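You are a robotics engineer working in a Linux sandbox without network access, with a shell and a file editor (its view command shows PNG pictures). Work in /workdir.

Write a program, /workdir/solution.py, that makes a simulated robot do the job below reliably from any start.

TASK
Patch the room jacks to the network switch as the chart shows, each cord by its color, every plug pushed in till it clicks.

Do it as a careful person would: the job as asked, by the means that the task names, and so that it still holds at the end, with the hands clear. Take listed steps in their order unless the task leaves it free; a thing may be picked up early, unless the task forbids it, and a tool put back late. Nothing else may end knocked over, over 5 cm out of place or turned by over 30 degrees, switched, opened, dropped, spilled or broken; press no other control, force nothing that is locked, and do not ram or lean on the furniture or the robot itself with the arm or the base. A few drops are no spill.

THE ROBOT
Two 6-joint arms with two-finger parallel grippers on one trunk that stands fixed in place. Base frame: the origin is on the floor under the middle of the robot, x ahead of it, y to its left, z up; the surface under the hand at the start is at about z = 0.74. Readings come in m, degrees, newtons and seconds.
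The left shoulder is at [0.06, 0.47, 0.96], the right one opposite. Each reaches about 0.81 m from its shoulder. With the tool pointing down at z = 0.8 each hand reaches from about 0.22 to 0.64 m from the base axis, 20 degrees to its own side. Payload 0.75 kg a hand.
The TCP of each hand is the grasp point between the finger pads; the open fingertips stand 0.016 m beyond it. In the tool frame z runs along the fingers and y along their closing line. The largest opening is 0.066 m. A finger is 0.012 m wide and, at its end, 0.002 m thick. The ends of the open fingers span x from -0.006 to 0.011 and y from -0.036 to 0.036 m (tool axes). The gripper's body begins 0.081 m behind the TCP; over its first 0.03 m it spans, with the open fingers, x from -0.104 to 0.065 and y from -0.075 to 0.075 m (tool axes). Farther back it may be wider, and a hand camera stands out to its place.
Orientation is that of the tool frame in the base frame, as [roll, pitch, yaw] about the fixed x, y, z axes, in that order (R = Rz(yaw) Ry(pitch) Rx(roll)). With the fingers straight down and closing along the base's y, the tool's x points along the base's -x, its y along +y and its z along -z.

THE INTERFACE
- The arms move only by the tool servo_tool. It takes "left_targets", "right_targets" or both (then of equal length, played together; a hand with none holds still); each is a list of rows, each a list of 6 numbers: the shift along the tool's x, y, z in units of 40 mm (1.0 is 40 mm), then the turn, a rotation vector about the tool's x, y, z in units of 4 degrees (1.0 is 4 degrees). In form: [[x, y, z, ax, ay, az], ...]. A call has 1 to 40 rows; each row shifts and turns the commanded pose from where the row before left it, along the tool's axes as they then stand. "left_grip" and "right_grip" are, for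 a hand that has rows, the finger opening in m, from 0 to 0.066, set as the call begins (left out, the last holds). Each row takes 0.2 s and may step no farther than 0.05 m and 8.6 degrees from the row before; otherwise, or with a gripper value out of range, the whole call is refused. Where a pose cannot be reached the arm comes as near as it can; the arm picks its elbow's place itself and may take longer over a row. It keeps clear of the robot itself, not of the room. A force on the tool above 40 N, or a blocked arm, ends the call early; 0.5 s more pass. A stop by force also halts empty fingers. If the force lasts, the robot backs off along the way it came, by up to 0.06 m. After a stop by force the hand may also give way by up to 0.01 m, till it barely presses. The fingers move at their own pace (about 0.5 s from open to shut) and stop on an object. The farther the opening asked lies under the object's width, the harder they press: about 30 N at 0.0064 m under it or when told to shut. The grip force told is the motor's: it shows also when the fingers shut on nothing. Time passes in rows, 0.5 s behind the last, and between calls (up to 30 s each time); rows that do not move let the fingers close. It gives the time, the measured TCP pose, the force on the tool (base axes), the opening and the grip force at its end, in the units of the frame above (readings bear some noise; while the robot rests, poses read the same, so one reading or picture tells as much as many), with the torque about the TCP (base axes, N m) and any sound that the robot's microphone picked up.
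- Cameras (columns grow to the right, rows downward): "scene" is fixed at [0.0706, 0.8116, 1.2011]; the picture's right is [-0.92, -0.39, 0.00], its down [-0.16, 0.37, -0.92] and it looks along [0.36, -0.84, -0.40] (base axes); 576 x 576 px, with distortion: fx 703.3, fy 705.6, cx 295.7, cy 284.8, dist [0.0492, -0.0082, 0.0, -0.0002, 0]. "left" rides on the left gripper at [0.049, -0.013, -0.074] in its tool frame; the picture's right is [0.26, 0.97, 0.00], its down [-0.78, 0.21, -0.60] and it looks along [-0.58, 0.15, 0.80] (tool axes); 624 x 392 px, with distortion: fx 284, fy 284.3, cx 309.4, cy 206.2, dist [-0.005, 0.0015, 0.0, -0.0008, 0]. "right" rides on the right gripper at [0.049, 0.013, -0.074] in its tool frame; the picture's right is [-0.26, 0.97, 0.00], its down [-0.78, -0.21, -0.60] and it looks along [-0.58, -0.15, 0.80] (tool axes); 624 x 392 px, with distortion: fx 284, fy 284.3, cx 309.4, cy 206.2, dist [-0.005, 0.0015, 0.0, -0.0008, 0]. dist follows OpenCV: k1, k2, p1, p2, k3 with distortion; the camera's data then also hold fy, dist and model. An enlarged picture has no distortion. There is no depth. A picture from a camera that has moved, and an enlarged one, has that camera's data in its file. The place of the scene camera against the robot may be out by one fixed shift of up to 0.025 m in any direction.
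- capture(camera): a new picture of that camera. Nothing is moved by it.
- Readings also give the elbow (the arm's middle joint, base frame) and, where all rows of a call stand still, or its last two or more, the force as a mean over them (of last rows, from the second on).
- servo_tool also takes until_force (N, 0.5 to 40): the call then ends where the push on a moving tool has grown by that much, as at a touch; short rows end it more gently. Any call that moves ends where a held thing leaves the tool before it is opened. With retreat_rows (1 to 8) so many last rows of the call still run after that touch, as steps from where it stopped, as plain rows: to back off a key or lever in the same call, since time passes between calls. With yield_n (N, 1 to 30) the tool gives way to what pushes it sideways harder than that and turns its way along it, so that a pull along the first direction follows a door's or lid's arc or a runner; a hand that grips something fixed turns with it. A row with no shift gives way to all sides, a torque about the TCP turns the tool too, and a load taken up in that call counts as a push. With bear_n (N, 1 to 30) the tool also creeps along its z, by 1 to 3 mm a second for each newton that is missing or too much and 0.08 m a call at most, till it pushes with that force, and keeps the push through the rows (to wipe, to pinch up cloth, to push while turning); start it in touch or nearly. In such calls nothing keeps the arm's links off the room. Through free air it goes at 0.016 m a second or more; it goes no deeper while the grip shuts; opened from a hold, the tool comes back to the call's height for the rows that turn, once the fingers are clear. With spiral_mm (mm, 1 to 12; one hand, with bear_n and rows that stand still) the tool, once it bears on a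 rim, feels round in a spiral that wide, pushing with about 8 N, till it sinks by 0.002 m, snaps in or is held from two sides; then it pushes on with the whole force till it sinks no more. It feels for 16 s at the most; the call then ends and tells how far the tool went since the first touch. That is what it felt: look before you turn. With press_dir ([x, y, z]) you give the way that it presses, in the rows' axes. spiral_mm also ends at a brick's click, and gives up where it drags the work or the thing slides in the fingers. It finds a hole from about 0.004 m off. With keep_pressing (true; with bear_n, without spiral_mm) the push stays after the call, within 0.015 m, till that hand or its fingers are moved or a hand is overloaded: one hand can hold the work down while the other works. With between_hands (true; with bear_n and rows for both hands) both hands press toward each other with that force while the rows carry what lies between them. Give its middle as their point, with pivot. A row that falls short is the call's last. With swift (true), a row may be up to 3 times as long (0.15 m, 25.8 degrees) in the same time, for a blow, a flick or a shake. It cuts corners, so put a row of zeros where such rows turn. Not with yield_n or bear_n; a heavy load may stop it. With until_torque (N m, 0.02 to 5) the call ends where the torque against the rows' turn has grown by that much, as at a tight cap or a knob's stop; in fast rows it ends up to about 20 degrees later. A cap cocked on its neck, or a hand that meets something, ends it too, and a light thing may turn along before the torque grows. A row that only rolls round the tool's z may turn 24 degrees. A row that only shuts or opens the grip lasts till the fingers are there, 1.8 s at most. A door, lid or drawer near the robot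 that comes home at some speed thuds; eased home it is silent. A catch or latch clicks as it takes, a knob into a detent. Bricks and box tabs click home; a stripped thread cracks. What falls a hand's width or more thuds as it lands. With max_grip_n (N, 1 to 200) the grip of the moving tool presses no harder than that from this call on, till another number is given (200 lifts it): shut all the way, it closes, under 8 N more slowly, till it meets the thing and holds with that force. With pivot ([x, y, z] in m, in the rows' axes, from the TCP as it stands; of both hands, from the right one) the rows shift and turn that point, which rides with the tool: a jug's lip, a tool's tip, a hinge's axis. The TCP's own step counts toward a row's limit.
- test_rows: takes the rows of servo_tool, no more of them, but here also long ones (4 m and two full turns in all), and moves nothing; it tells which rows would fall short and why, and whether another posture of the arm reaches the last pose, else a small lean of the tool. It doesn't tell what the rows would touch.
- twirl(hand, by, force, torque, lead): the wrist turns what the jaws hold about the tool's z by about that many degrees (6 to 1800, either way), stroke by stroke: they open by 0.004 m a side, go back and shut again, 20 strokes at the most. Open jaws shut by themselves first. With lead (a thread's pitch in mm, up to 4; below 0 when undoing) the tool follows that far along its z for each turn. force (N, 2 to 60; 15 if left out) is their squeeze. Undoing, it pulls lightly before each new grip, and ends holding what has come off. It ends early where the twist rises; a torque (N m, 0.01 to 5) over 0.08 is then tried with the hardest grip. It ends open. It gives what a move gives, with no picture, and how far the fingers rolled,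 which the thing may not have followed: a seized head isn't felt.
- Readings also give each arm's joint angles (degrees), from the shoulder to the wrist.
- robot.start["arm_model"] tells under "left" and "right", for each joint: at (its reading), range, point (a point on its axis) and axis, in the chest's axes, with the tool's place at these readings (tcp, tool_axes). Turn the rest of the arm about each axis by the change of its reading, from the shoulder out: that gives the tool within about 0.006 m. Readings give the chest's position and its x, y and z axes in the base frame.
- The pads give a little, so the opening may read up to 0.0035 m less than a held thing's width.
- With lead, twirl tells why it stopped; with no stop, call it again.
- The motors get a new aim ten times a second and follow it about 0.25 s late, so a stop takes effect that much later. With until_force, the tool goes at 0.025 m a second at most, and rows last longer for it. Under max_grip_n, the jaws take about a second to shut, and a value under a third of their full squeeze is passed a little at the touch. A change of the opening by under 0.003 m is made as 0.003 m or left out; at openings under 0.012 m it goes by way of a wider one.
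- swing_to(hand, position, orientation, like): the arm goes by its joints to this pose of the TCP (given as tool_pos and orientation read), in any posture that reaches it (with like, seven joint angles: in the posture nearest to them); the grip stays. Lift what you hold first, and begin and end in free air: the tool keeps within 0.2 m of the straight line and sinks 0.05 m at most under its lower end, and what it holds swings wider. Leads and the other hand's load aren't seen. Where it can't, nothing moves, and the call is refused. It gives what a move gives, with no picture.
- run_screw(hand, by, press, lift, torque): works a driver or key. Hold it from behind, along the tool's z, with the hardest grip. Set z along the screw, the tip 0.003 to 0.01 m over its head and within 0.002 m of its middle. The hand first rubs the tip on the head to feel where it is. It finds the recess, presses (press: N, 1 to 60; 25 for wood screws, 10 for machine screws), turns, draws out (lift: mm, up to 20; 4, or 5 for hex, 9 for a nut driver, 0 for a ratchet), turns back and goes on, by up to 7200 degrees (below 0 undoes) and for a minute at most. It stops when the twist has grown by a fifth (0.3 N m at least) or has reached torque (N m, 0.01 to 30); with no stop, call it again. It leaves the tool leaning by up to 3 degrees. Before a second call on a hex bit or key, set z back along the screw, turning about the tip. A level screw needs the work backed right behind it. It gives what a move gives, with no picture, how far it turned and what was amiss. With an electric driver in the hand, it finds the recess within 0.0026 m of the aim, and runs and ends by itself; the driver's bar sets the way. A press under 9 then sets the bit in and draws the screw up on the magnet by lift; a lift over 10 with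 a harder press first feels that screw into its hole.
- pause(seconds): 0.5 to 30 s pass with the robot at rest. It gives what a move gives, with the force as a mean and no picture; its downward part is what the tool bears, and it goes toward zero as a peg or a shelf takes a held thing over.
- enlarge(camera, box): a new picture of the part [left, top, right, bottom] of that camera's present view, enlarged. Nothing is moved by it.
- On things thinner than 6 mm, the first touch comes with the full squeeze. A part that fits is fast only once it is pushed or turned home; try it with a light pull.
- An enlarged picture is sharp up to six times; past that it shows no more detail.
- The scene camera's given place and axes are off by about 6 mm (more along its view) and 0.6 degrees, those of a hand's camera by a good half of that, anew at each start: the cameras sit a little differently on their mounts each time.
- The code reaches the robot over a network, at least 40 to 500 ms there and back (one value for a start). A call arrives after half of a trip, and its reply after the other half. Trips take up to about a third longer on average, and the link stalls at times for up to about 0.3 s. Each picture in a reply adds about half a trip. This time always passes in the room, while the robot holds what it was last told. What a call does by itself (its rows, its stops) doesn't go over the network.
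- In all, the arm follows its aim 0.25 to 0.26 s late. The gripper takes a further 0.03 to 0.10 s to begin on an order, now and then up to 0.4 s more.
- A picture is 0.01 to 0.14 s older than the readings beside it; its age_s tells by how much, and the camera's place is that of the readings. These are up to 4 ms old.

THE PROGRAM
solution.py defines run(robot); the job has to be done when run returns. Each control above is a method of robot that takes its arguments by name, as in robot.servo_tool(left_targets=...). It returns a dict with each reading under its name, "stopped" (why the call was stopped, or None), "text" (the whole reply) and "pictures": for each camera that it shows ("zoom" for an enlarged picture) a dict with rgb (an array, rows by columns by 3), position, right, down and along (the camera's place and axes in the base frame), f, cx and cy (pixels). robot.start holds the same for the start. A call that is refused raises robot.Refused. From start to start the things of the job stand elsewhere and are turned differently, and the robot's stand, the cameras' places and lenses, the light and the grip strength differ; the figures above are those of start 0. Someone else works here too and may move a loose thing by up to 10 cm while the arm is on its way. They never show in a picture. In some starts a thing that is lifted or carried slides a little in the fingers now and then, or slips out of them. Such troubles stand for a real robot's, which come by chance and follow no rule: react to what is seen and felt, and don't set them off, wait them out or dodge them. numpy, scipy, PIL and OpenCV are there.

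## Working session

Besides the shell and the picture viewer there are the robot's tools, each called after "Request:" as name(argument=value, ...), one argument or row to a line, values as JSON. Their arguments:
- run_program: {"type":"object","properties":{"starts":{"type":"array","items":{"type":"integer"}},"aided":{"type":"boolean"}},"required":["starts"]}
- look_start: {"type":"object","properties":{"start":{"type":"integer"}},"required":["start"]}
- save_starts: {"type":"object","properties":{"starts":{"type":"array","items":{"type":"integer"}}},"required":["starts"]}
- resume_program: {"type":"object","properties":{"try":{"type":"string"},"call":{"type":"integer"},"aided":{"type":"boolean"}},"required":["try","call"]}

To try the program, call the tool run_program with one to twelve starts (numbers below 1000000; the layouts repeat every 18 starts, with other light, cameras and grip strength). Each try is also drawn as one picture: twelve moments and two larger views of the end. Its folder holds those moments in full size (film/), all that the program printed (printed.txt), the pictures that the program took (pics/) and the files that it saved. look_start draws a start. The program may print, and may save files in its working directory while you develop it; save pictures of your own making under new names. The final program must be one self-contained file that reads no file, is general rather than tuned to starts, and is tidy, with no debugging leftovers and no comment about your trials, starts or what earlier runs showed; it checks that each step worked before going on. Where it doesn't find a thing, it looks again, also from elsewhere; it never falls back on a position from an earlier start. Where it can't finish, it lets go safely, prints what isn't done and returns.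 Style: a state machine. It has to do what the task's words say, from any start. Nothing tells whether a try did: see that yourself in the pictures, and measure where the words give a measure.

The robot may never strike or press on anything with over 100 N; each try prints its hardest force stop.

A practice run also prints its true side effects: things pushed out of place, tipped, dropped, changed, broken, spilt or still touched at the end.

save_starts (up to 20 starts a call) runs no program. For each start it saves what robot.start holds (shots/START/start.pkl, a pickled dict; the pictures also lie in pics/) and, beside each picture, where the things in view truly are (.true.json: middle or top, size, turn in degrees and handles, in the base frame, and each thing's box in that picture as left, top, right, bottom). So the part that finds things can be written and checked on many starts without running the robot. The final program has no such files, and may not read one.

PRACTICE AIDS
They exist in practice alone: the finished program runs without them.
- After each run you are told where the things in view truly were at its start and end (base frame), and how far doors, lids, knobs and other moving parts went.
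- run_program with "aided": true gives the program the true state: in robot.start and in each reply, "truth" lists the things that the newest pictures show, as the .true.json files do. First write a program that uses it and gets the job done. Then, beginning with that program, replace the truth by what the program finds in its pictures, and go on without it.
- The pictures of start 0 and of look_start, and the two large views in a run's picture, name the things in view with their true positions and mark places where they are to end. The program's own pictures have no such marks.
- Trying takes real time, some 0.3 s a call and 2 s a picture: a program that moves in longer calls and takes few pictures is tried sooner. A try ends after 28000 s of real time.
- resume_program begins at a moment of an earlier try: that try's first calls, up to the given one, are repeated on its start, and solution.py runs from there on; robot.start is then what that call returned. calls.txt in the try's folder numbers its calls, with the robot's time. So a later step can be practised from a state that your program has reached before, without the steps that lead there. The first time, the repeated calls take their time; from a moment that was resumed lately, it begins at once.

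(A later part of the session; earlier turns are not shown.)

```bash
cd /workdir && sed -n 311,610p src/50_job.py; sed -n 294,298p src/40_plan.py
```

```text
    def calibrate(self):
        """Each arm looks at the panel from several sides, to learn the errors of its readings."""
        for arm in self.nearest_first:
            self.bring(arm, self.lookout(arm, (-0.14, 0, 0.13), 0, 40))
            view = arm.look()
            seen = search_panel(view, arm.pose)
            if seen is not None:
                self.learn_panel(view, seen, 0)
            for place, yaw, pitch in (((-0.09, 0.05, 0.07), 0, 20), ((-0.12, 0.15, 0.08), -35, 10),
                                      ((-0.11, 0, 0.08), 30, 15), ((-0.19, 0.05, 0.12), 0, 15)):
                arm.travel(self.lookout(arm, np.multiply(place, (1, arm.side, 1)), yaw * arm.side, pitch))
                self.sight_panel(arm.look())
        note("PANEL", rpy(self.panel))  #D
        return self.read_labels

    def read_labels(self):
        """Reads what is written over each jack."""
        self.labels = {}
        for arm, aside in itertools.product(self.nearest_first, (0, 0.08, -0.08)):
            self.bring(arm, self.lookout(arm, (-0.14, aside, 0.13), 0, 45))
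            for row in (ROOM_JACKS, SWITCH_JACKS):
                unread = [jack for jack in ALL_JACKS if JACK_Y[jack] in row and jack not in self.labels]
                if unread:
                    view = arm.look_closely(apply(inverse(arm.pose) @ self.panel, corners(box_of(row) * [0, 1, 1])))
                    panel = self.sight_panel(view)
                    snap("labels", view)  #D
                    for jack in unread * (panel is not None):
                        label = jack_label(view, panel, jack)
                        if label:
                            self.labels[jack] = label
            if len(self.labels) == len(JACK_Y):
                return self.read_chart
        raise Setback("the labels can't be read")

    def read_chart(self):
        """Reads from the chart which room jack and which port each colour joins.
        The fingers hide a part of it, so its cells are gathered over several looks."""
        rows = [{jack: label for jack, label in self.labels.items() if JACK_Y[jack] in row} for row in (ROOM_JACKS, SWITCH_JACKS)]
        between_fingers = np.vstack([finger_points(np.array([TIP_FRONT, FINGER_ROOT]), side, WIDE_OPEN) for side in (1, -1)])
        jacks = {}
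        for arm, (aside, yaw) in itertools.product(self.nearest_first, CHART_LOOKOUTS):
            self.bring(arm, self.lookout(arm, (-0.16, aside * arm.side, 0.2), yaw * arm.side, 15))
            view = arm.look_closely(between_fingers)
            snap("chart", view)  #D
            for (colour, end), word in chart_cells(view, inverse(arm.pose) @ self.panel).items():
                jack = same_word(word, rows[end])
                if jack is not None:
                    jacks[colour, end] = jack
            note("CHART", jacks)  #D
            if len(set(jacks.values())) == 2 * len(COLOURS):
                self.chart = {colour: (jacks[colour, 0], jacks[colour, 1]) for colour in COLOURS}
                return self.survey
        raise Setback("the chart can't be read")

    def survey(self):
        """Looks over the table till all loose plugs are found, or at least their cords lead to them."""
        table = self.table
        self.plan = self.jack = None
        if len(table.filled) == 2 * len(self.chart):
            return self.verify
        earlier, table.plugs, table.top = [plug for plug in table.plugs if plug.sure], [], TopView(self.panel)
        offset = (0, 0.05, -0.05)[self.setbacks % 3]
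        for index, (aside, arm) in enumerate(itertools.product((offset, 0.2), self.nearest_first)):
            for x, z, pitch in SURVEY_LOOKOUTS:
                self.bring(arm, self.lookout(arm, (x, aside * arm.side, z), -10 * arm.side, pitch))
                view = arm.look()
                self.sight_panel(view)
                snap("scan", view)  #D
                self.spot_plugs(view, earlier)
                table.top.add(view, arm.pose)
            inferred = [plug for colour in self.chart for plug in table.inferred(colour)] if index else []
            if sum(plug.length > CORD_LENGTH / 2 for plug in inferred) == sum(map(table.unseen, self.chart)):
                break
        table.plugs += inferred
        show_table(self)  #D
        return self.choose

    def choose(self):
        self.plans += 1
        if self.plans > MOST_PLANS:
            return self.withdraw
        self.plan = self.table.next_plan(self.chart)
        if not self.plan:
            raise Setback("no plug that can be taken was seen")
        show_plan(self)  #D
        return self.peek

    def peek(self):
        """Looks down the way that the fingers will come, to see whether all lies as planned and what lies across it."""
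        plan, table = self.plan, self.table
        arm, planned, grasp = plan.arm, plan.plug, plan.grasp
        self.bring(arm, peephole(arm, planned.pose @ grasp.tool))
        pinching = grasp.widths == ON_CORD
        self.seen = planned.pose @ (grasp.spot if pinching else frame(roll=planned.roll))
        if not (self.sight_cord(22 * MM) if pinching else self.sight_plug(12 * MM, afresh=True)):
            table.plugs = table.others(planned)
            raise Setback("the plug is not where it was")
        plug = loose_plug(planned.colour, self.seen)
        change = inverse(planned.pose) @ plug.pose
        if not pinching and (distance(plug.pose, planned.pose) > 14 * MM or abs(heading(change)) > 14 or abs(pitch_of(change)) > 10
                             or mismatch(grasp, plug.roll) > 1.15):
            table.plugs, self.way = table.others(planned) + [plug], None
        else:
            if not pinching:
                self.seen = turned(levelled(self.seen), plug.roll, pitch_of(plug.pose))
            around = apply(inverse(arm.pose) @ self.spot, corners(np.array([[-75, -30, -6], [20, 30, 15]]) * MM))
            self.way = table.way_in(plan, arm.look_closely(around), self.spot)
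        if not self.way:
            table.tried.append(plan)
            return self.choose
        return self.approach

    def approach(self):
        """Closes in on the spot, looking again at each step. Shut fingers push hanging cords aside as they move over it and open."""
        arm, grasp, (back, aside, parting, _) = self.arm, self.plan.grasp, self.way
        self.go(arm, self.tool_at_spot(HOVER, back, aside), 0 if parting else grasp.opening)
        seen = self.sight_spot(12 * MM)
        if parting:
            arm.travel(self.tool_at_spot(parting, back, aside), self.tool_at_spot(parting, back), step=8 * MM, free=False)
            arm.grip(grasp.opening)
        else:
            arm.travel(self.tool_at_spot(24 * MM, back), step=10 * MM)
        if not self.sight_spot(5 * MM if seen and not parting else 10 * MM) and not seen:
            raise Setback("the plug is not where it was")
        arm.travel(self.tool_at_spot(0 if back else 7 * MM, back), step=6 * MM, free=not back)
        self.sight_spot(3 * MM)
        return self.take

    def take(self):
        """Sets the fingertips on the table, if the spot lies on it, and grips."""
        arm, grasp, goal = self.arm, self.plan.grasp, self.tool_at_spot()
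        arm.travel(goal, step=4 * MM, free=False)
        note("  landed", ((arm.pose - goal)[:3, 3] / MM).round(1), arm.force)  #D
        if lies_flat(self.plan.plug.pose @ grasp.spot) and arm.pose[2, 3] - goal[2, 3] < 7 * MM:
            depth, force = (3 * MM, 5) if grasp.widths == ON_CORD else (0, 2)
            arm.press([shifted(goal, (0, 0, -depth))], [np.array([0, 0, -force - 5 * abs(goal[2, 1])])])
        note("  pressed", ((arm.pose - goal)[:3, 3] / MM).round(1), arm.force)  #D
        if arm.pose[2, 3] - goal[2, 3] > 6.5 * MM:
            raise Setback("the fingers came down on something")
        arm.grip(0)
        self.held = grasp.held
        note("  closed", arm.opening, ((arm.pose - goal)[:3, 3] / MM).round(1), arm.force)  #D
        self.check_hold()
        return self.lift

    def lift(self):
        """Draws what is held out from under the cords by the way that the fingers came, and lifts it."""
        arm, way = self.arm, self.way
        drawn = shifted(arm.pose, levelled(self.seen)[:3, :3] @ (-way.retreat, way.aside, way.retreat / 10))
        arm.travel(drawn, backed_off(drawn, HOVER), step=12 * MM)
        self.check_hold()
        return self.carry if self.plan.resting is None else self.lay_down

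    def lay_down(self):
        self.view_held()
        self.put_down(self.held, self.plan.resting)
        self.table.plugs = self.table.others(self.plan.plug)
        self.table.tried.append(self.plan)
        return self.survey

    def carry(self):
        self.sight_held()
        self.jack, self.entries = jack_pose(self.panel, self.plan.jack), 0
        self.arm.travel(*carrying_way(self.arm.pose, self.held, self.jack_lookouts()[0]), step=20 * MM)
        return self.find_jack

    def jack_lookouts(self):
        """Poses of the plug at which the camera sees past it to the jack."""
        return [plug_in(self.jack, -STANDOFF, (-aside * self.arm.side * MM, -below * MM)) for aside, below in JACK_LOOKOUTS]

    def find_jack(self):
        for index, place in enumerate(self.jack_lookouts()):
            if index or self.entries:
                self.arm.travel(place @ inverse(self.held), step=8 * MM)
            self.sight_held()
            if self.sight_jack(13 * MM, spread(5, (1, 2, 1))):
                return self.aim
        raise Setback("the jack is not in sight")

    def aim(self):
        """Brings the plug's tip straight before the jack and measures both once more."""
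        self.arm.travel(self.tool_at_jack(-20 * MM), self.tool_at_jack(-11 * MM), step=6 * MM)
        self.sight_held()
        self.sight_jack(4 * MM, spread(1.5, (0.5, 1.5, 0.5)))
        return self.enter

    def enter(self):
        """Sets the nose on the jack and circles it there under a light push, so that it slips in."""
        arm, steps = self.arm, np.arange(30)
        arm.clicked = False
        arm.travel(self.tool_at_jack(-4 * MM), self.tool_at_jack(1 * MM), step=3 * MM, free=False)
        show_tip(self, "in")  #D
        radii = np.minimum(1, steps / 20) * np.minimum(1, steps[::-1] / 3)
        circle = radii[:, None] * np.column_stack([np.cos(36 * DEG * steps), np.sin(36 * DEG * steps)])
        arm.press([self.tool_at_jack(1.5 * MM, SEARCH_RADII[self.entries] * point) for point in circle],
                  [self.jack[:3, :3] @ (4.5, *(2 * point)) for point in circle])
        show_tip(self, "circle")  #D
        return self.push

    def push(self):
        """Pushes harder and harder till the latch clicks, as long as the plug goes in as far as it should."""
        arm = self.arm
        for force in PUSHING_FORCES:
            self.wiggle(force)
            if arm.clicked:
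                return self.release
            if self.depth_read() < min((force - 2) / 3, 8) * MM:
                break
        snap("blocked", arm.look_closely(apply(self.held, grid([-10, 20], [-12, 12], [-5, 12]) * MM)))  #D
        self.entries += 1
        if not self.back_out():
            return self.release
        if self.entries == len(SEARCH_RADII):
            raise Setback("the plug doesn't go in")
        return self.find_jack

    def release(self):
        self.table.filled[self.plan.jack] = self.plan.plug.colour
        self.table.plugs = self.table.others(self.plan.plug)
        self.arm.relax()
        self.let_go()
        return self.survey

    def verify(self):
        """Looks closely at the plugged jacks. One that has lost its plug counts as empty again,
        and a plug that stands out is taken anew."""
        table, unsure = self.table, dict(self.table.filled)
        for arm, aside, row in itertools.product(self.nearest_first, (0, 0.05, -0.05), (ROOM_JACKS, SWITCH_JACKS)):
            jacks = {jack: colour for jack, colour in table.filled.items() if JACK_Y[jack] in row}
            if not unsure.keys() & jacks:
                continue
            self.bring(arm, self.lookout(arm, (-0.07, row.mean() + aside, 0.12), 0, 22))
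            view = arm.look_closely(apply(inverse(arm.pose) @ self.panel, corners(box_of(row) * [0, 1, 0.8] - [[0.03, 0, 0], [0, 0, 0]])))
            panel = self.sight_panel(view)
            panel = inverse(arm.pose) @ self.panel if panel is None else panel
            for jack, shortfall in shortfalls(view, panel, jacks).items():
                if jack in unsure and shortfall > 3 * MM:
                    return self.reseat(jack, shortfall)
                unsure.pop(jack, None)
            lost = [jack for jack in unsure.keys() & jacks if dark_jacks(view, panel)[jack] > 0]
            for jack in lost:
                del table.filled[jack]
            note("  unsure", unsure, "lost", lost)  #D
            if lost:
                return self.survey
        return self.withdraw

    def reseat(self, jack, shortfall):
        table = self.table
        plug = Plug(table.filled.pop(jack), table.at_jack(jack, SEATED_DEPTH - shortfall))
        self.plan = table.insertion(plug, [], jack, table.pushers(jack, PLAIN_GRASPS))
        self.plans += 1
        if not self.plan or self.plans > MOST_PLANS:
            raise Setback("a plug that stands out can't be taken")
        self.seen, self.way = plug.pose, Way(0, 0, 0, 30 * MM)
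        self.bring(self.plan.arm, self.tool_at_spot(90 * MM))
        return self.approach

    def recover(self):
        """After a setback: leaves a plug that has clicked in, lays any other back, and starts afresh."""
        arm, plan = self.arm, self.plan
        if plan and not any(plan is each for each in self.table.tried):
            self.table.tried.append(plan)
        if self.held is not None and (plan.grasp.widths == ON_CORD or arm.opening > 1 * MM) and (arm.pose @ self.held)[2, 3] > TABLE_Z + 25 * MM:
            return self.lay_back
        if arm.pose[2, 3] < SAFE_Z - 20 * MM:
            self.let_go()
        self.held = None
        if self.setbacks >= MOST_SETBACKS:
            return self.withdraw
        return self.survey if self.chart else self.read_labels if self.table else self.find_panel

    def lay_back(self):
        """Lays the plug where it is easier to take or, if it is caught, where it was taken; failing that, down where it is."""
        arm, plan, held = self.arm, self.plan, self.held
        if self.jack is not None:
            if arm.clicked and distance(arm.pose @ held, plug_in(self.jack, SEATED_DEPTH)) < 6 * MM or not self.back_out():
                return self.release
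        relay = not self.snagged and self.table.relay(plan.plug, plan.jack, [(0, arm, plan.grasp)])
        origin = displaced(plan.plug.pose, self.way.retreat, self.way.aside)
        self.held = None
        try:
            self.put_down(*((plan.grasp.held, relay.resting) if relay else (inverse(plan.grasp.tool), origin)))
        except Snag:
            here = lying(arm.pose @ held)
            self.put_down(held, shifted(here, (min(0, self.panel[0, 3] - 80 * MM - here[0, 3]), 0, 0)))
        return self.recover

    def withdraw(self):
        for arm in self.nearest_first:
            self.park(arm)
        return None


def run(robot):
    Job(robot).run()
    def resting_places(self, plug, jack):
        """Places on the table for a plug, as (cost, pose), the nearer and clearer ones first. It should lie clear of the panel
        and not where it lay in vain before. A loose cord must be pulled, not pushed, and not trail over the table's edge."""
        local = grid(np.arange(0.045 - TABLE_DEPTH, -0.069, 0.015), np.arange(-0.28, 0.281, 0.02), [LYING_Z - JACK_Z])
        local = local[apply(self.panel, local)[:, 0] > NEAREST_X]
```

```bash
cd /workdir && sed -n 1,480p src/20_view.py
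```

```text
# ---------------------------------------------------------------- pictures

class View:
    """A hand camera's picture. It projects points that are given in that hand's tool frame."""

    def __init__(self, picture, mount, opening, cast=(0.0, 0.0)):
        self.matrix = np.array([[picture["f"], 0, picture["cx"]],
                                [0, picture.get("fy", picture["f"]), picture["cy"]], [0, 0, 1]])
        self.rgb = np.ascontiguousarray(picture["rgb"])
        if np.any(picture.get("dist", 0)):
            self.rgb = cv2.undistort(self.rgb, self.matrix, np.array(picture["dist"], float))
        self.size = np.array(self.rgb.shape[1::-1])
        self.focal, self.mount, self.opening = picture["f"], mount, opening
        smooth = cv2.GaussianBlur(self.rgb.astype(np.float32), (0, 0), 0.7) + 3
        self.tone = np.sqrt(smooth)
        self.bright = self.tone.max(2)
        self.warm = np.log(smooth[..., 0] / smooth[..., 1]) - np.float32(cast[0])
        self.sallow = np.log(smooth[..., 1] / smooth[..., 2]) - np.float32(cast[1])
        self.maps = {}
        self.clear = np.pad(np.ones(self.size[::-1] - 4, np.float32), 2)
        self.hide(finger_points(part, side, opening) for side in (1, -1) for part in FINGER_PARTS)

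    def hide(self, parts):
        """Marks what lies behind these convex parts (their corners in the tool frame) as out of sight."""
        mask = np.zeros(self.rgb.shape[:2], np.uint8)
        for part in parts:
            cv2.fillConvexPoly(mask, cv2.convexHull(self.project(part).round().astype(np.int32)), 1)
        margin = 2 * int(1 + 0.003 * self.focal) + 1
        self.clear = self.clear * (1 - cv2.dilate(mask, np.ones((margin, margin), np.uint8)))

    def finger_cast(self):
        """The camera's colour cast, as the black fingers show it."""
        inner = (cv2.erode(1 - self.clear, np.ones((25, 25), np.uint8)) > 0) & (self.bright < 9)
        red, green, blue = self.rgb[inner].mean(0) + 3
        return np.log(red / green), np.log(green / blue)

    def project(self, points):
        local = apply(inverse(self.mount), points)
        pixels = local[..., :2] / np.maximum(local[..., 2:], 4 * MM)
        return np.clip(pixels * np.diag(self.matrix)[:2] + self.matrix[:2, 2], -30000, 30000)

    def rays(self, pixels):
        flat = (np.asarray(pixels, float) - self.matrix[:2, 2]) / np.diag(self.matrix)[:2]
        return np.concatenate([flat, np.ones_like(flat[..., :1])], -1) @ self.mount[:3, :3].T

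    def eye(self, pose):
        """The camera's place in the frame of a thing whose pose in the tool frame is given."""
        return apply(inverse(pose), self.mount[:3, 3])

    def likeness(self, name):
        """How much each pixel has a cord's colour, a nose's grey or a finger's black (0 to 1)."""
        if name not in self.maps:
            warm, sallow = self.warm, self.sallow
            hue = np.hypot(warm + 0.03, sallow + 0.02)
            self.maps[name] = {
                "red": lambda: ramp(warm, 0.3, 0.55) * ramp(sallow, 0.55, 0.4),
                "green": lambda: ramp(warm, -0.05, -0.25) * ramp(sallow, 0.05, 0.2),
                "blue": lambda: ramp(warm + sallow, -0.2, -0.5) * ramp(sallow, -0.05, -0.2),
                "yellow": lambda: ramp(sallow, 0.45, 0.7) * ramp(abs(warm - 0.15), 0.3, 0.2),
                "grey": lambda: ramp(hue, 0.26, 0.13) * ramp(self.bright, 6.0, 7.5),
                "black": lambda: ramp(hue, 0.3, 0.17) * ramp(self.bright, 9.0, 7.5),
            }[name]().astype(np.float32)
        return self.maps[name]

    def cords(self, colours):
        """1 where the picture shows something of these colours that is as thick as a cord."""
        coloured = np.maximum.reduce([self.likeness(colour) for colour in colours]) > 0.5
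        size = 2 * int(0.5 + 0.004 * self.focal) + 1
        return cv2.morphologyEx(coloured.astype(np.uint8), cv2.MORPH_OPEN, np.ones((size, size), np.uint8)).astype(np.float32)

    def of_colour(self, colour):
        """This view with what lies behind cords of other colours out of sight."""
        view = copy.copy(self)
        view.clear = self.clear * (1 - cv2.dilate(self.cords(set(COLOURS) - {colour}), np.ones((3, 3), np.uint8)))
        return view


def sample(image, pixels):
    """The image's values at any array of pixel places; 0 outside of it."""
    flat = pixels.reshape(-1, 2).astype(np.float32)
    padded = np.zeros((-(-max(len(flat), 1) // 1024) * 1024, 2), np.float32)
    padded[:len(flat)] = flat
    values = cv2.remap(image, padded.reshape(-1, 1024, 2), None, cv2.INTER_LINEAR)
    return values.reshape(-1, *image.shape[2:])[:len(flat)].reshape(*pixels.shape[:-1], *image.shape[2:])


class Edges:
    """Points on a model's edges and the way to recognise them in an image.

    kind: "step" (the image rises outward), "line" (a ridge) or "any" (a change of colour).
    """

    def __init__(self, points, tangents, outward, image, kind, least, masked=True):
        self.points, self.tangents, self.outward = points, tangents, outward
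        self.image, self.kind, self.least, self.masked = image, kind, least, masked

    def normals(self, view, pose):
        pixels = view.project(apply(pose, self.points))
        along = view.project(apply(pose, self.points + 0.1 * MM * self.tangents)) - pixels
        away = view.project(apply(pose, self.points + 0.1 * MM * self.outward)) - pixels
        normals = unit(along[:, ::-1] * [1, -1])
        return pixels, normals * np.where((normals * away).sum(1) < 0, -1, 1)[:, None]

    def search(self, view, pose, reach):
        """Looks across each edge for its place in the image: points, pixels and normals found."""
        pixels, normals = self.normals(view, pose)
        radius = max(2.0, reach * view.focal / np.linalg.norm(self.points - view.eye(pose), axis=1).mean())
        steps = np.arange(-radius - 2, radius + 2.01, 0.5)
        places = pixels[:, None] + steps[:, None] * normals[:, None]
        sideways = normals[:, None, ::-1] * [1, -1]
        profile = sum(sample(self.image, places + k * sideways) for k in (-1.5, 0, 1.5)) / 3
        if self.kind == "line":
            response = -8 * gaussian_filter1d(profile, 2.0, axis=1, order=2)
        else:
            response = 2 * gaussian_filter1d(profile, 1.4, axis=1, order=1)
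        if self.kind == "any":
            response = np.linalg.norm(response, axis=2)
        usable = sample(view.clear if self.masked else np.ones_like(view.clear), places) > 0.99
        peak = np.zeros_like(usable)
        peak[:, 1:-1] = (response[:, 1:-1] >= response[:, :-2]) & (response[:, 1:-1] > response[:, 2:])
        rating = response * peak * usable * (abs(steps) <= radius) * (1 - 0.5 * (steps / (radius + 2)) ** 2)
        best = rating.argmax(1).clip(1, len(steps) - 2)
        before, at, after = (response[np.arange(len(best)), best + k] for k in (-1, 0, 1))
        offset = steps[best] + 0.25 * (before - after) / np.minimum(before - 2 * at + after, -1e-9)
        expected = usable[:, len(steps) // 2]
        found = expected & (rating.max(1) > self.least)
        return self.points[found], (pixels + offset[:, None] * normals)[found], normals[found], expected.sum()


def straight_edges(segments, spacing):
    """Points, tangents and outward directions along (start, end, outward) segments."""
    points, tangents, outward = [], [], []
    for start, end, out in segments:
        start, end = np.asarray(start), np.asarray(end)
        count = max(3, int(np.linalg.norm(end - start) / spacing))
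        points.append(start + (np.arange(count)[:, None] + 1) / (count + 1) * (end - start))
        tangents.append(np.tile(unit(end - start), (count, 1)))
        outward.append(np.tile(out, (count, 1)))
    return np.vstack(points), np.vstack(tangents), np.vstack(outward)


def fit_pose(views, outline, pose, deviations, reaches_mm, prior=None):
    """Fits a thing's pose in the tool frame to its edges.

    outline(view, pose) lists the Edges to look for. Returns the pose, the share of the expected
    edge points that were found where the pose puts them, and their number.
    """
    prior = pose if prior is None else prior
    good = expected = 0
    for reach in reaches_mm:
        matches = [(view, *edges.search(view, pose, reach * MM))
                   for view in views for edges in outline(view, pose) if len(edges.points)]
        expected = sum(match[4] for match in matches)
        for _ in range(4):
            normal = np.diag(deviations ** -2.0)
            gradient = normal @ to_vector(inverse(prior) @ pose)
            good = 0
            for view, points, pixels, normals, _count in matches:
                to_camera = inverse(view.mount) @ pose
                local = apply(to_camera, points)
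                depth = np.maximum(local[:, 2:], 4 * MM)
                error = ((view.project(apply(pose, points)) - pixels) * normals).sum(1)
                lever = np.hstack([normals, -(normals * local[:, :2]).sum(1, keepdims=True) / depth])
                lever = lever * view.focal / depth @ to_camera[:3, :3]
                jacobian = np.hstack([lever, np.cross(points, lever)])
                scale = np.maximum(0.5, 0.25 * reach * MM * view.focal / depth[:, 0])
                weight = 0.5 / (scale ** 2 + error ** 2) * (abs(error) < 6 * scale)
                normal += jacobian.T @ (jacobian * weight[:, None])
                gradient += jacobian.T @ (weight * error)
                good += (abs(error) < np.maximum(1.0, 0.15 * MM * view.focal / depth[:, 0])).sum()
            pose = pose @ from_vector(-np.linalg.solve(normal, gradient))
    return pose, good / max(expected, 1), good


def best_shift(view, edges, pose, shifts):
    """Of the shifts (in the thing's frame), the one that lays its step edges best on the image's."""
    pixels, normals = edges.normals(view, pose)
    scale = view.focal / np.linalg.norm(edges.points - view.eye(pose), axis=1).mean()
    blur = max(0.8, 0.3 * MM * scale)
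    smooth = cv2.GaussianBlur(edges.image, (0, 0), blur)
    slope = np.dstack(np.gradient(smooth)[::-1]) * (blur + 0.7)
    if edges.masked:
        slope = slope * view.clear[..., None]
    near = (abs(pixels - view.size / 2) < view.size / 2 + abs(shifts).max() * scale).all(1)
    places = view.project(apply(pose, edges.points[near] + shifts[:, None]))
    rating = np.clip((sample(slope.astype(np.float32), places) * normals[near]).sum(2) / edges.least, -1, 2).sum(1)
    return pose @ frame(shifts[rating.argmax()])


# ---------------------------------------------------------------- fingers

def finger_edges(view, image, least):
    segments = []
    for side in (1, -1):
        front, back, ridge = finger_points(np.array([TIP_FRONT, TIP_BACK, FINGER_RIDGE]), side, view.opening)
        segments += [(front, back, (0, -side, 0.3)), (front, (front + ridge) / 2, (0, -side, 0))]
    return Edges(*straight_edges(segments, 0.8 * MM), image, "step", least, masked=False)


def fit_fingers(views):
    """Where the pictures show the fingers against where the mount puts them: a pose, and its quality."""
    shifts = grid(*[np.arange(-14, 14.1, 1.0) * MM] * 3)
    rating = np.zeros(len(shifts))
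    for view in views:
        inside, outside = [], []
        for side in (1, -1):
            inside.append(finger_points(np.array([[1.5, 0.5, 15], [8.5, 0.7, 15], [5, 0.8, 14], [-1, 2, 9], [-3, 2.5, 3],
                                                  [10, 3, 9], [11, 6, 3]]) * MM, side, view.opening))
            outside.append(finger_points(np.array([[0, -1.5, 16], [5, -1.5, 16], [9.6, -1.5, 16], [-2.5, -1, 9],
                                                   [-4.5, -0.5, 3], [12, 0, 17.5], [14.5, 4, 15], [16, 8, 11]]) * MM,
                                         side, view.opening))
        for points, sign in ((np.vstack(inside), 1), (np.vstack(outside), -1)):
            rating += sign * sample(view.likeness("black"), view.project(points + shifts[:, None])).mean(1)
    pose = frame(shifts[(rating - np.linalg.norm(shifts, axis=1)).argmax()])
    pose, _, _ = fit_pose(views, lambda view, _: [finger_edges(view, -view.likeness("black"), 0.08)],
                          pose, spread(5, 0.1), (2.0, 1.0))
    pose, share, _ = fit_pose(views, lambda view, _: [finger_edges(view, view.bright, 0.1)],
                              pose, spread(2, 0.35), (0.6, 0.3, 0.2))
    return pose, share


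# ---------------------------------------------------------------- panel

def jack_corners(jack):
    half = JACK_HALF * [[1, -1], [-1, -1], [-1, 1], [1, 1]]
    return np.column_stack([np.zeros(4), JACK_Y[jack] + half[:, 0], half[:, 1]])


def box_of(jacks):
    return np.array([[0, jacks[-1] - BOX_MARGIN, BOX_BOTTOM], [BOX_DEPTH, jacks[0] + BOX_MARGIN, BOX_TOP]])


def jack_edges(view, jacks, spacing=1.0 * MM):
    segments = []
    for jack in jacks:
        quad = jack_corners(jack)
        segments += [(quad[k], quad[(k + 1) % 4], out)
                     for k, out in enumerate([(0, 0, -1), (0, -1, 0), (0, 0, 1), (0, 1, 0)])]
    return Edges(*straight_edges(segments, spacing), view.bright, "step", 0.35)


def panel_outline(view, empty_jacks):
    """The openings of the empty jacks, the lines between the jacks and the boxes' lower edges."""
    found = [jack_edges(view, empty_jacks)]
    for row, sign, lines in ((ROOM_JACKS, -1, ROOM_JACKS[1:] + 15 * MM), (SWITCH_JACKS, 1, SWITCH_JACKS[1:] + 15 * MM)):
        upright = [((0, y, -10 * MM), (0, y, 31 * MM), (0, 1, 0)) for y in lines]
        found.append(Edges(*straight_edges(upright, 2 * MM), sign * view.tone[..., 1], "line", 0.15))
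        lower = [((0, row[0] + 18 * MM, BOX_BOTTOM), (0, row[-1] - 18 * MM, BOX_BOTTOM), (0, 0, 1))]
        found.append(Edges(*straight_edges(lower, 4 * MM), view.tone[..., 2], "step", 0.25))
    return found


def jack_outline(jack, empty_jacks):
    """The panel's outline in the frame of one of its jacks."""
    def outline(view, _):
        found = panel_outline(view, empty_jacks)
        for edges in found:
            edges.points = edges.points - [0, JACK_Y[jack], 0]
        return found
    return outline


def match_jack(view, pose, wide):
    """The jack's pose, shifted along the face onto a dark opening with a light rim, and its rating (up to 1)."""
    edges = jack_edges(view, [0], 1.5 * MM)
    rim = edges.points - [0, JACK_Y[0], 0] + 0.5 * MM * edges.outward
    inside = grid([0], np.linspace(-5.7, 5.7, 7), np.linspace(-3.7, 3.7, 5)) * MM
    steps = np.arange(-wide, wide + 0.1 * MM, 0.5 * MM)
    shifts = grid([0], steps, steps)
    rim, inside = (view.project(apply(pose, points + shifts[:, None])) for points in (rim, inside))
    rim_clear, inside_clear = (sample(view.clear, pixels) > 0.99 for pixels in (rim, inside))
    dark = np.sort(sample(view.bright, inside) * inside_clear, axis=1)[:, -2:].mean(1, keepdims=True)
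    light = ramp(sample(view.bright, rim) / np.maximum(dark, 1), 1.0, 1.35) * rim_clear * (inside_clear.mean(1, keepdims=True) > 0.25)
    rating = light.sum(1) / np.maximum(rim_clear.sum(1), 0.6 * rim.shape[1])
    best = (rating + 0.1 * light.mean(1) - 5 * np.linalg.norm(shifts, axis=1)).argmax()
    return pose @ frame(shifts[best]), rating[best]


def middle_in_sight(view, pose):
    """The middle of the jacks that the view shows, in the panel's frame."""
    jacks = JACK_Y[:, None] * [0, 1, 0]
    return np.average(jacks, axis=0, weights=sample(view.clear, view.project(apply(pose, jacks))) + 1e-6)


def dark_spots(view, tool):
    """Where dark spots of a jack's size and shape lie, if they are at the jacks' height (base frame)."""
    eye, places = apply(tool, view.mount[:3, 3]), []
    for level in (4.5, 5.2, 6.0, 7.0, 8.0, 9.5):
        _, _, stats, centres = cv2.connectedComponentsWithStats((view.bright < level).astype(np.uint8), connectivity=4)
        for (_, _, width, height, area), centre in zip(stats[1:], centres[1:]):
            ray = view.rays(centre) @ tool[:3, :3].T
            if area < 12 or area < 0.5 * width * height or ray[2] > -0.15 or ray[0] < 0.2:
                continue
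            place = eye + ray * (JACK_Z - eye[2]) / ray[2]
            opening = view.project(apply(inverse(tool), place + jack_corners(0) - [0, JACK_Y[0], 0]))
            if (0.45 < area / cv2.contourArea(opening.astype(np.float32)) < 1.7
                    and all(np.linalg.norm(place - other) > 5 * MM for other in places)):
                places.append(place)
    return np.array(places)


def even_rows(places):
    """The longest rows of places that are spaced like jacks, each from left to right."""
    rows = []
    for first, second in itertools.permutations(range(len(places)), 2):
        step = places[second] - places[first]
        if 22 * MM < np.linalg.norm(step) < 40 * MM and -step[1] > abs(step[0]):
            row = [first, second]
            while True:
                distances = np.linalg.norm(places - (2 * places[row[-1]] - places[row[-2]]), axis=1)
                if distances.min() > 5 * MM:
                    break
                row.append(distances.argmin())
            rows.append(row)
    return [places[row] for row in rows if len(row) >= 3 and not any(set(row) < set(other) for other in rows)]


def panel_from_row(view, tool, places, row):
    """The panel's pose in the tool frame, given that the places are those of a row of its jacks."""
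    eye = apply(tool, view.mount[:3, 3])
    step = (places[-1] - places[0]) / (len(row) - 1)
    middle = eye + (places.mean(0) - eye) * 30 * MM / np.linalg.norm(step)
    pose = inverse(tool) @ frame(middle, yaw=np.arctan2(step[0], -step[1]) / DEG) @ frame((0, -row.mean(), 0))
    model = np.column_stack([0 * row, row, 0 * row])
    pixels = view.project(apply(inverse(tool), places))
    weights = 1 / spread(30, (4, 4, 20))

    def misfit(change):
        return np.concatenate([(view.project(apply(pose @ from_vector(change), model)) - pixels).ravel(), change * weights])

    for _ in range(5):
        pose = pose @ from_vector(-np.linalg.lstsq(slopes(misfit, np.zeros(6)).T, misfit(np.zeros(6)), rcond=None)[0])
    return pose


def dark_jacks(view, pose):
    """For each jack: 1 if it shows as a dark opening, -1 if it doesn't, 0 if it is out of sight."""
    offsets = np.array([[0, 0, 0], [0, 3, 0], [0, -3, 0], [0, 10.5, 0], [0, -10.5, 0], [0, 0, -9]]) * MM
    pixels = view.project(apply(pose, JACK_Y[:, None, None] * [0, 1, 0] + offsets))
    bright = sample(view.bright, pixels)
    dark = bright[:, :3].max(1) < 0.8 * np.median(bright[:, 3:], axis=1)
    return np.where(dark, 1, -1) * (sample(view.clear, pixels).min(1) > 0.99)


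def search_panel(view, tool):
    """The panel's pose in the tool frame if the view shows enough of its jacks, else None."""
    best = (6, None)
    for places in even_rows(dark_spots(view, tool)):
        below = view.project(apply(inverse(tool), places - [0, 0, 13 * MM]))
        row = SWITCH_JACKS if sample(view.likeness("blue"), below).mean() > 0.5 else ROOM_JACKS
        for first in range(len(row) - len(places) + 1):
            pose = panel_from_row(view, tool, places, row[first:first + len(places)])
            pose, share, _ = fit_pose([view], lambda view, _: panel_outline(view, range(len(JACK_Y))),
                                      pose, spread(15, 4), (3, 2, 1.2, 0.6, 0.3))
            jacks = dark_jacks(view, pose)
            rating = jacks.sum() + share
            note("   panel?", len(places), first, rpy(tool @ pose), round(share, 2), jacks)  #D
            if share > 0.6 and rating > best[0] and (jacks < 0).sum() <= 1:
                best = (rating, pose)
    return best[1]


# ---------------------------------------------------------------- plugs

LEAST_CONTACT_CONTRAST = 0.008
# A plug's pose in the tool frame, the share of its outline that fits there, and how well its colours do.
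Sighting = namedtuple("Sighting", "pose share rating")


def box_outline(eye, box, rounding, spacing):
    """The outline of a rounded box as the eye sees it: points, tangents and outward directions."""
    inner, segments = box + [[rounding], [-rounding]], []
    for along, first_side, second_side in itertools.product(range(3), (0, 1), (0, 1)):
        i, j = (along + 1) % 3, (along + 2) % 3
        start, end = inner[0].copy(), inner[1].copy()
        start[i] = end[i] = inner[first_side, i]
        start[j] = end[j] = inner[second_side, j]
        sight = eye - start
        sign_i, sign_j = 2 * first_side - 1, 2 * second_side - 1
        if (sign_i * sight[i] > 0) == (sign_j * sight[j] > 0):
            continue
        out = np.zeros(3)
        out[i], out[j] = sight[j], -sight[i]
        out = unit(out) * np.sign(out[i] * sign_i + out[j] * sign_j)
        segments.append((start + rounding * out, end + rounding * out, out))
    return straight_edges(segments, spacing)


def corner_outline(eye, box, rounding):
    """The arcs at a rounded box's corners, as box_outline gives its sides."""
    inner = box + [[rounding], [-rounding]]
    sight = unit(eye - box.mean(0))
    first = unit(np.cross(sight, [0.3, 0.5, 0.8]))
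    angles = np.arange(0, 360, 18)[:, None] * DEG
    outward = np.cos(angles) * first + np.sin(angles) * np.cross(sight, first)
    centres = np.where(outward > 0, inner[1], inner[0])
    sights = unit(eye - centres)
    outward = unit(outward - sights * (outward * sights).sum(1, keepdims=True))
    valid = (np.where(outward > 0, inner[1], inner[0]) == centres).all(1)
    return [part[valid] for part in (centres + rounding * outward, np.cross(sights, outward), outward)]


def cone_outline(eye, spacing):
    """The sides of the cone behind the boot, and the rim of its end where that faces the eye."""
    out = unit(np.cross([1, 0, 0], eye))
    sides = straight_edges([([CONE[0, 0], 0, 0] + sign * out * CONE_RADII[0], [CONE[1, 0], 0, 0] + sign * out * CONE_RADII[1],
                             sign * out) for sign in (1, -1)], spacing)
    angles = np.linspace(-80, 80, int(7 * MM / spacing) if eye[0] < CONE[0, 0] else 0)[:, None] * DEG
    radial = np.sin(angles) * out + np.cos(angles) * np.cross(out, [1, 0, 0])
    rim = [CONE[0, 0], 0, 0] + CONE_RADII[0] * radial, np.cross([1, 0, 0], radial), radial
    return [np.vstack(parts) for parts in zip(sides, rim)]


def contact_outline():
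    top, segments = NOSE[1, 2], []
    for y in CONTACT_Y:
        segments += [((CONTACT_X[0], y + side * 0.25 * MM, top), (CONTACT_X[1], y + side * 0.25 * MM, top), (0, side, 0))
                     for side in (1, -1)]
        segments.append(((CONTACT_X[0], y - 0.1 * MM, top), (CONTACT_X[0], y + 0.1 * MM, top), (-1, 0, 0)))
    return straight_edges(segments, 2 * MM)


def unhidden(eye, outline):
    """The part of an outline that the plug itself doesn't hide from the eye."""
    ray = outline[0][:, None] + unit(eye - outline[0])[:, None] * np.arange(0.7, 30, 1.0)[:, None] * MM
    hidden = np.zeros(ray.shape[:2], bool)
    for box, rounding in ((BOOT, BOOT_ROUNDING), (NOSE, NOSE_ROUNDING)):
        beyond = abs(ray - box.mean(0)) - (box[1] - box[0]) / 2 + rounding
        hidden |= np.linalg.norm(np.maximum(beyond, 0), axis=2) < rounding - 0.1 * MM
    radius = np.interp(ray[..., 0], CONE[:, 0], CONE_RADII, left=CORD_RADIUS, right=0)
    hidden |= np.linalg.norm(ray[..., 1:], axis=2) < radius - 0.2 * MM
    return [part[~hidden.any(1)] for part in outline]


def plug_outlines(eye, spacing):
    """The visible outlines of the boot and of the nose."""
    nose = box_outline(eye, NOSE, NOSE_ROUNDING, spacing)
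    return (unhidden(eye, box_outline(eye, BOOT, BOOT_ROUNDING, spacing)),
            unhidden(eye, [part[nose[0][:, 0] > 1 * MM] for part in nose]))


def plug_by_colour(colour):
    def outline(view, pose):
        boot, nose = plug_outlines(view.eye(pose), 1.0 * MM)
        return [Edges(*boot, -view.likeness(colour), "step", 0.05), Edges(*nose, -view.likeness("grey"), "step", 0.05)]
    return outline


def plug_by_contrast(masked, depth=0.0):
    """All edges of a plug whose nose may be this deep in a jack."""
    def outline(view, pose):
        eye = view.eye(pose)
        boot, nose = plug_outlines(eye, 0.8 * MM)
        parts = [boot, unhidden(eye, cone_outline(eye, 1.0 * MM)), unhidden(eye, corner_outline(eye, BOOT, BOOT_ROUNDING))]
        edges = [Edges(*part, view.tone, "any", 0.1, masked) for part in parts + [nose] * (depth < 1.5 * MM)]
        if view.focal * MM > 6 * np.linalg.norm(eye) and eye[2] > BOOT[1, 2] and depth < 1.5 * MM:
            edges.append(Edges(*unhidden(eye, contact_outline()), view.tone[..., 2], "step", 0.1, masked))
        return edges
    return outline


def rate_plug(view, colour, pose, shifts):
    """How well a plug explains the picture (up to 1) at the pose, moved by each of the shifts (tool axes)."""
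    eye = view.eye(pose)
    boot, nose = plug_outlines(eye, 3.5 * MM)
    in_boot = grid([-20, -14, -8, -3], [-4.5, 0, 4.5], [-3, 5]) * MM
    in_nose = grid([2, 5, 8, 11], [-4, 0, 4], [-2, 4]) * MM
    in_cone = grid([-34, -31, -28, -25], [-1, 1], [1]) * MM
    off_boot, off_nose = boot[0] + 2.2 * MM * boot[2], nose[0] + 2.2 * MM * nose[2]
    parts = ((in_boot[~behind_box(eye, in_boot, NOSE)], colour, 0.4),
             (in_nose[~behind_box(eye, in_nose, BOOT)], "grey", 0.45),
             (in_cone, colour, 0.15),
             (off_boot[~behind_box(eye, off_boot, CONE)], colour, -0.45),
             (off_nose, colour, -0.1), (off_nose, "grey", -0.15))
    rating = np.zeros(len(shifts))
    for points, name, weight in parts:
        if len(points):
            pixels = view.project(apply(pose, points) + shifts[:, None])
            clear = sample(view.clear, pixels)
            rating += weight * (sample(view.likeness(name), pixels) * clear).sum(1) / np.maximum(clear.sum(1), 0.55 * len(points))
```

```bash
cd /workdir && cat dev/header.py build.sh dev/job.py dev/mkresume.py tmp/k.sh tmp/l.sh tmp/ed.py; grep -n "^def \|^class " src/20_view.py | sed -n '30,80p'
```

```text
import zlib as _zlib, pickle as _pickle, time as _time, traceback as _tb
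import numpy as _np
_np.set_printoptions(precision=2, suppress=True, linewidth=200)
_LOG = []
_STATE = {"n": 0, "file": None, "shots": 0, "t": 0, "most": 1300, "began": _time.time(), "seconds": 4200}
class Budget(BaseException): pass
def extra(r):
    return [l for l in r["text"].split("\n") if not l.startswith(("stops so far", "t:", "left_", "right_", "chest", "left joints", "right joints"))]
def note(*a):
    if _STATE["file"]: print(f"[{_STATE['n']}]", *a, file=_STATE["file"], flush=True)
def rpy(T):
    return _np.r_[T[:3, 3] * 1000, Rotation.from_matrix(T[:3, :3]).as_euler("xyz", degrees=True)].round(1)
def snap(name, v, items=()):
    if not _STATE["file"]: return
    im = (255 * (v.rgb[..., ::-1] / 255.) ** 0.7).astype(_np.uint8).copy()
    for P, col in items:
        for p in v.project(P): cv2.circle(im, tuple(p.round().astype(int)), 1 if v.focal > 500 else 0, col, -1)
    cv2.imwrite(f"s{_STATE['n']:04d}_{name}.jpg", im[::-1, ::-1], [1, 88])
def plugpts(v, T):
    return apply(T, _np.vstack([e.points[::2] for e in plug_by_contrast(False)(v, T)[:4]]))
def keep(name, obj):
    if _STATE["file"]: _LOG.append((_STATE["n"], "keep", name, _pickle.loads(_pickle.dumps(obj))))
class Recorder:
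    def __init__(s, robot):
        s._r = robot; s.start = robot.start; s.Refused = robot.Refused; s.truth = robot.start.get("truth")
        _STATE["file"] = open("log.txt", "w"); s._store("start", {}, robot.start)
    def _store(s, name, k, r):
        q = dict(r); q["pictures"] = {c: {a: b for a, b in p.items() if a != "rgb"} for c, p in (r.get("pictures") or {}).items()}
        _LOG.append((_STATE["n"], name, k, q))
    def __getattr__(s, name):
        def call(**k):
            if _STATE["n"] >= _STATE["most"] or _time.time() - _STATE["began"] > _STATE["seconds"]: raise Budget()
            r = getattr(s._r, name)(**k); _STATE["n"] += 1; s._store(name, k, r)
            if r.get("truth") is not None: s.truth = r["truth"]
            if name not in ("capture", "enlarge") and extra(r): note("  !!", extra(r))
            return r
        return call
    def close(s):
        _pickle.dump(_LOG, open("log.pkl", "wb"))
def truths(job, colour):
    return [(t['centre'], t['yaw'], t['tilt']) for t in (getattr(job.robot, 'truth', None) or []) if t['name'] == colour + ' plug']
def show_tip(job, tag):
    a = job.arm; note("  tip", tag, rpy(inverse(plug_in(job.jack, 0)) @ a.pose @ job.held), a.force.round(), a.clicked)
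def show_plan(job):
    p = job.plan; g = Rotation.from_matrix((p.grasp.tool @ FINGERS_DOWN)[:3, :3]).as_euler("XYZ", degrees=True).round()
    note("PLAN", p.arm.name, p.plug.colour, rpy(inverse(job.panel) @ p.plug.pose), "jack", p.jack, "grasp", g, round(p.grasp.opening * 1000), "rest", None if p.resting is None else rpy(inverse(job.panel) @ p.resting), round(p.cost, 1), ("" if p.plug.sure else "VAGUE") + (f" ROLL{p.plug.roll:.0f}" if abs(p.plug.roll) > 20 else ""), f"TAIL{distance(p.grasp.spot, _np.eye(4)) * 1000:.0f}" if p.grasp.widths == ON_CORD else f"CONE{p.grasp.spin:.0f}" if p.grasp.widths == ON_CONE else "")
def show_table(job):
    t = job.table; keep("table", (t.panel, dict(t.filled), [tuple(p) for p in t.plugs], (_zlib.compress((t.top.colours * 31).round().astype("u1").tobytes()), _zlib.compress((t.top.steepness > 0).tobytes()), t.top.eyes, t.top.panel, dict(t.places), [(p.arm.name, tuple(p.plug), p.jack, tuple(p.grasp), p.resting, p.cost) for p in t.tried]), [a.errors for a in job.arms]))
    top = t.top; pal = _np.array([[255,80,0],[0,0,255],[0,200,0],[0,220,255]], _np.float32)
    im = _np.clip(top.colours @ pal + (top.steepness > 0)[..., None] * 60 * (1 - top.colours.sum(2, keepdims=True)), 0, 255).astype(_np.uint8)
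    for p in t.plugs:
        for q in apply(inverse(top.origin) @ p.pose, _np.vstack([corners(BOOT), corners(NOSE)[4:]]))[:, 1::-1] / top.CELL: cv2.circle(im, tuple(q.round().astype(int)), 1, (255, 255, 255) if p.sure else (255, 0, 255), -1)
    if _STATE['file']: cv2.imwrite(f"t{_STATE['n']:04d}_top.png", im[::-1, ::-1][:, 70:-70])
def logged_run(robot):
    robot = Recorder(robot)
    try: Job(robot).run()
    except Budget: note('CUT OFF'); print('cut off by the development budget')
    except Exception: note(_tb.format_exc()); raise
    finally: robot.close()
#!/bin/sh
# build.sh [footer]: with a footer a logging build, without one the final program
cd /workdir; cat dev/header.py src/*.py > dev/main.py
if [ -n "$1" ]; then cat dev/main.py $1 > solution.py; else cat src/*.py | grep -v '#D$' > solution.py; fi
run = logged_run
# mkresume.py BUDGET RUN_startS:call ... : a footer that restores the job's state at those moments
import sys; sys.path.insert(0,'/workdir/dev')
from dbg import *
import glob
out={}
for a in sys.argv[2:]:
    name,call=a.split(':'); call=int(call); d='/workdir/runs/'+name; log=pickle.load(open(d+'/log.pkl','rb'))
    class R: start=dict(log[0][3]); 
    R.start['pictures']={c:dict(log[0][3]['pictures'][c],rgb=cv2.imread(f'{d}/pics/000_{c}.png')[...,::-1].copy()) for c in('left','right')}
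    arms=[Arm(R,n) for n in('left','right')]
    tab=[o for n,k,nm,o in log if k=='keep' and nm=='table' and n<=call][-1]
    t=[r['t'] for n,k,_,r in log if k!='keep' and n<=call and 't' in r][-1]
    out[a]=dict(t=t,panel=tab[0].tolist(),filled=tab[1],errors=[e.tolist() for e in tab[4]],mount=[x.mount.tolist() for x in arms],cast=[list(map(float,x.cast)) for x in arms],shoulder=[x.shoulder.tolist() for x in arms],
        pos=[r['left_tool_pos']+r['right_tool_pos'] for n,k,_,r in log if k!='keep' and n<=call and 'left_tool_pos' in r][-1])
    print(a,t,tab[1])
open('/workdir/dev/res.py','w').write('_MOMENTS = '+repr(out)+'\n_STATE["most"] = '+sys.argv[1]+'''
def resumed(robot):
    robot = Recorder(robot); here = np.r_[robot.start["left_tool_pos"], robot.start["right_tool_pos"]]
    name, m = min(_MOMENTS.items(), key=lambda each: np.linalg.norm(here - each[1]["pos"])); note("RESUMED", name)
    def init(arm, robot, side):
        k = ("left", "right").index(side)
        arm.robot, arm.name, arm.side, arm.clicked = robot, side, 1 - 2 * k, False
        arm.shoulder, arm.errors, arm.mount, arm.cast = (np.array(m[key][k]) for key in ("shoulder", "errors", "mount", "cast"))
        arm.read(robot.start); arm.command = arm.joints + arm.slack(arm.joints)[0]; arm.lens = arm.look()
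    Arm.__init__ = init
    job = Job(robot); job.calibration = c = Calibration(job.arms, np.array(m["panel"])); job.table = Table(job.arms, c)
    c.state[3:] = np.ravel(m["errors"]); c.covariance[:3] *= 1e-4; c.covariance[3:] *= 0.03
    job.table.filled, job.plans = dict(m["filled"]), 1
    job.chart = {'blue': (0, 6), 'red': (1, 8), 'green': (3, 7), 'yellow': (5, 10)}
    job.arm = min(job.arms, key=lambda arm: arm.pose[2, 3]); job.find_panel = job.survey
    try: job.run()
    except Budget: note("CUT OFF"); print("cut off")
    finally: robot.close()
run = resumed
''')
#!/bin/sh
# k.sh RUN START : compact plan lines
/workdir/tmp/s.sh $1_start$2 | sed "s/the plug is not where it was/GONE/; s/the fingers don't hold the plug/MISS/; s/another cord is caught in the fingers/CAUGHT/; s/the hand has no room at the jack/NOROOM/; s/the plug sits badly in the fingers/BADHOLD/; s/the fingers came down on something/ONTOP/; s/no plug that can be taken was seen/NONE/g; s/\['stopped in row [^!]*/FSTOP /; s/the [a-z]* arm's move was cut short/CUT/; s/\[.[a-z]* hand out of reach[^!]*/REACH /; s/\['heard: thud'\]/THUD/; s/yellow/y/; s/green/g/; s/blue/b/; s/red/r/; s/-0,/0,/g; s/,-0)/,0)/g; s/ aim//; s/ rest/ /" | tr '\n' '|' ; echo
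#!/bin/sh
# l.sh RUN from to [width] : a part of a run's log
awk -v a=$2 -v b=$3 '{n=$1; gsub(/[\[\]]/,"",n); if (n+0>=a && n+0<=b) print}' /workdir/runs/$1/log.txt | sed 's/  */ /g; s/\[ /[/g; s/ \]/]/g' | grep -v "calib misfit\|option" | cut -c1-${4:-170}
class Ed:
    def __init__(s,name): s.p='/workdir/src/'+{'g':'10_geometry','v':'20_view','a':'30_arm','p':'40_plan','j':'50_job'}[name]+'.py'; s.s=open(s.p).read()
    def rep(s,a,b,all=False):
        assert a in s.s,a
        assert all or s.s.count(a)==1,('many',a)
        s.s=s.s.replace(a,b); return s
    def between(s,a,b,new):
        i=s.s.index(a); j=s.s.index(b,i); s.s=s.s[:i]+new+s.s[j:]; return s
    def save(s): open(s.p,'w').write(s.s)
484:def shift_onto_plug(view, colour, pose, wide):
492:def turned(plug, roll=0.0, pitch=0.0, yaw=0.0):
497:def levelled(plug):
502:def match_plug(view, colour, level, angles, wide, depths):
514:def fit_plug(view, starts, deviations, masked=True, depth=0.0):
525:def contact_contrast(view, pose):
541:def right_way_round(view, pose):
548:def refit_plug(view, colour, pose, pitch=7.0):
556:def find_plug(view, tool, colour, pose, wide):
568:def fit_held_plug(view, pose, depth=0.0):
576:def shortfalls(view, panel, jacks):
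590:def boot_places(view, tool, colour, middle, half_size):
606:def match_cord(view, colour, pose, wide):
619:class TopView:
716:def near(points, others, reach):
720:def pose_along(before, place, after):
731:def lettering(view, pixels):
750:def jack_label(view, panel, jack):
755:def level_lines(mask):
768:def chart_cells(view, panel):
795:def same_word(word, labels):
```

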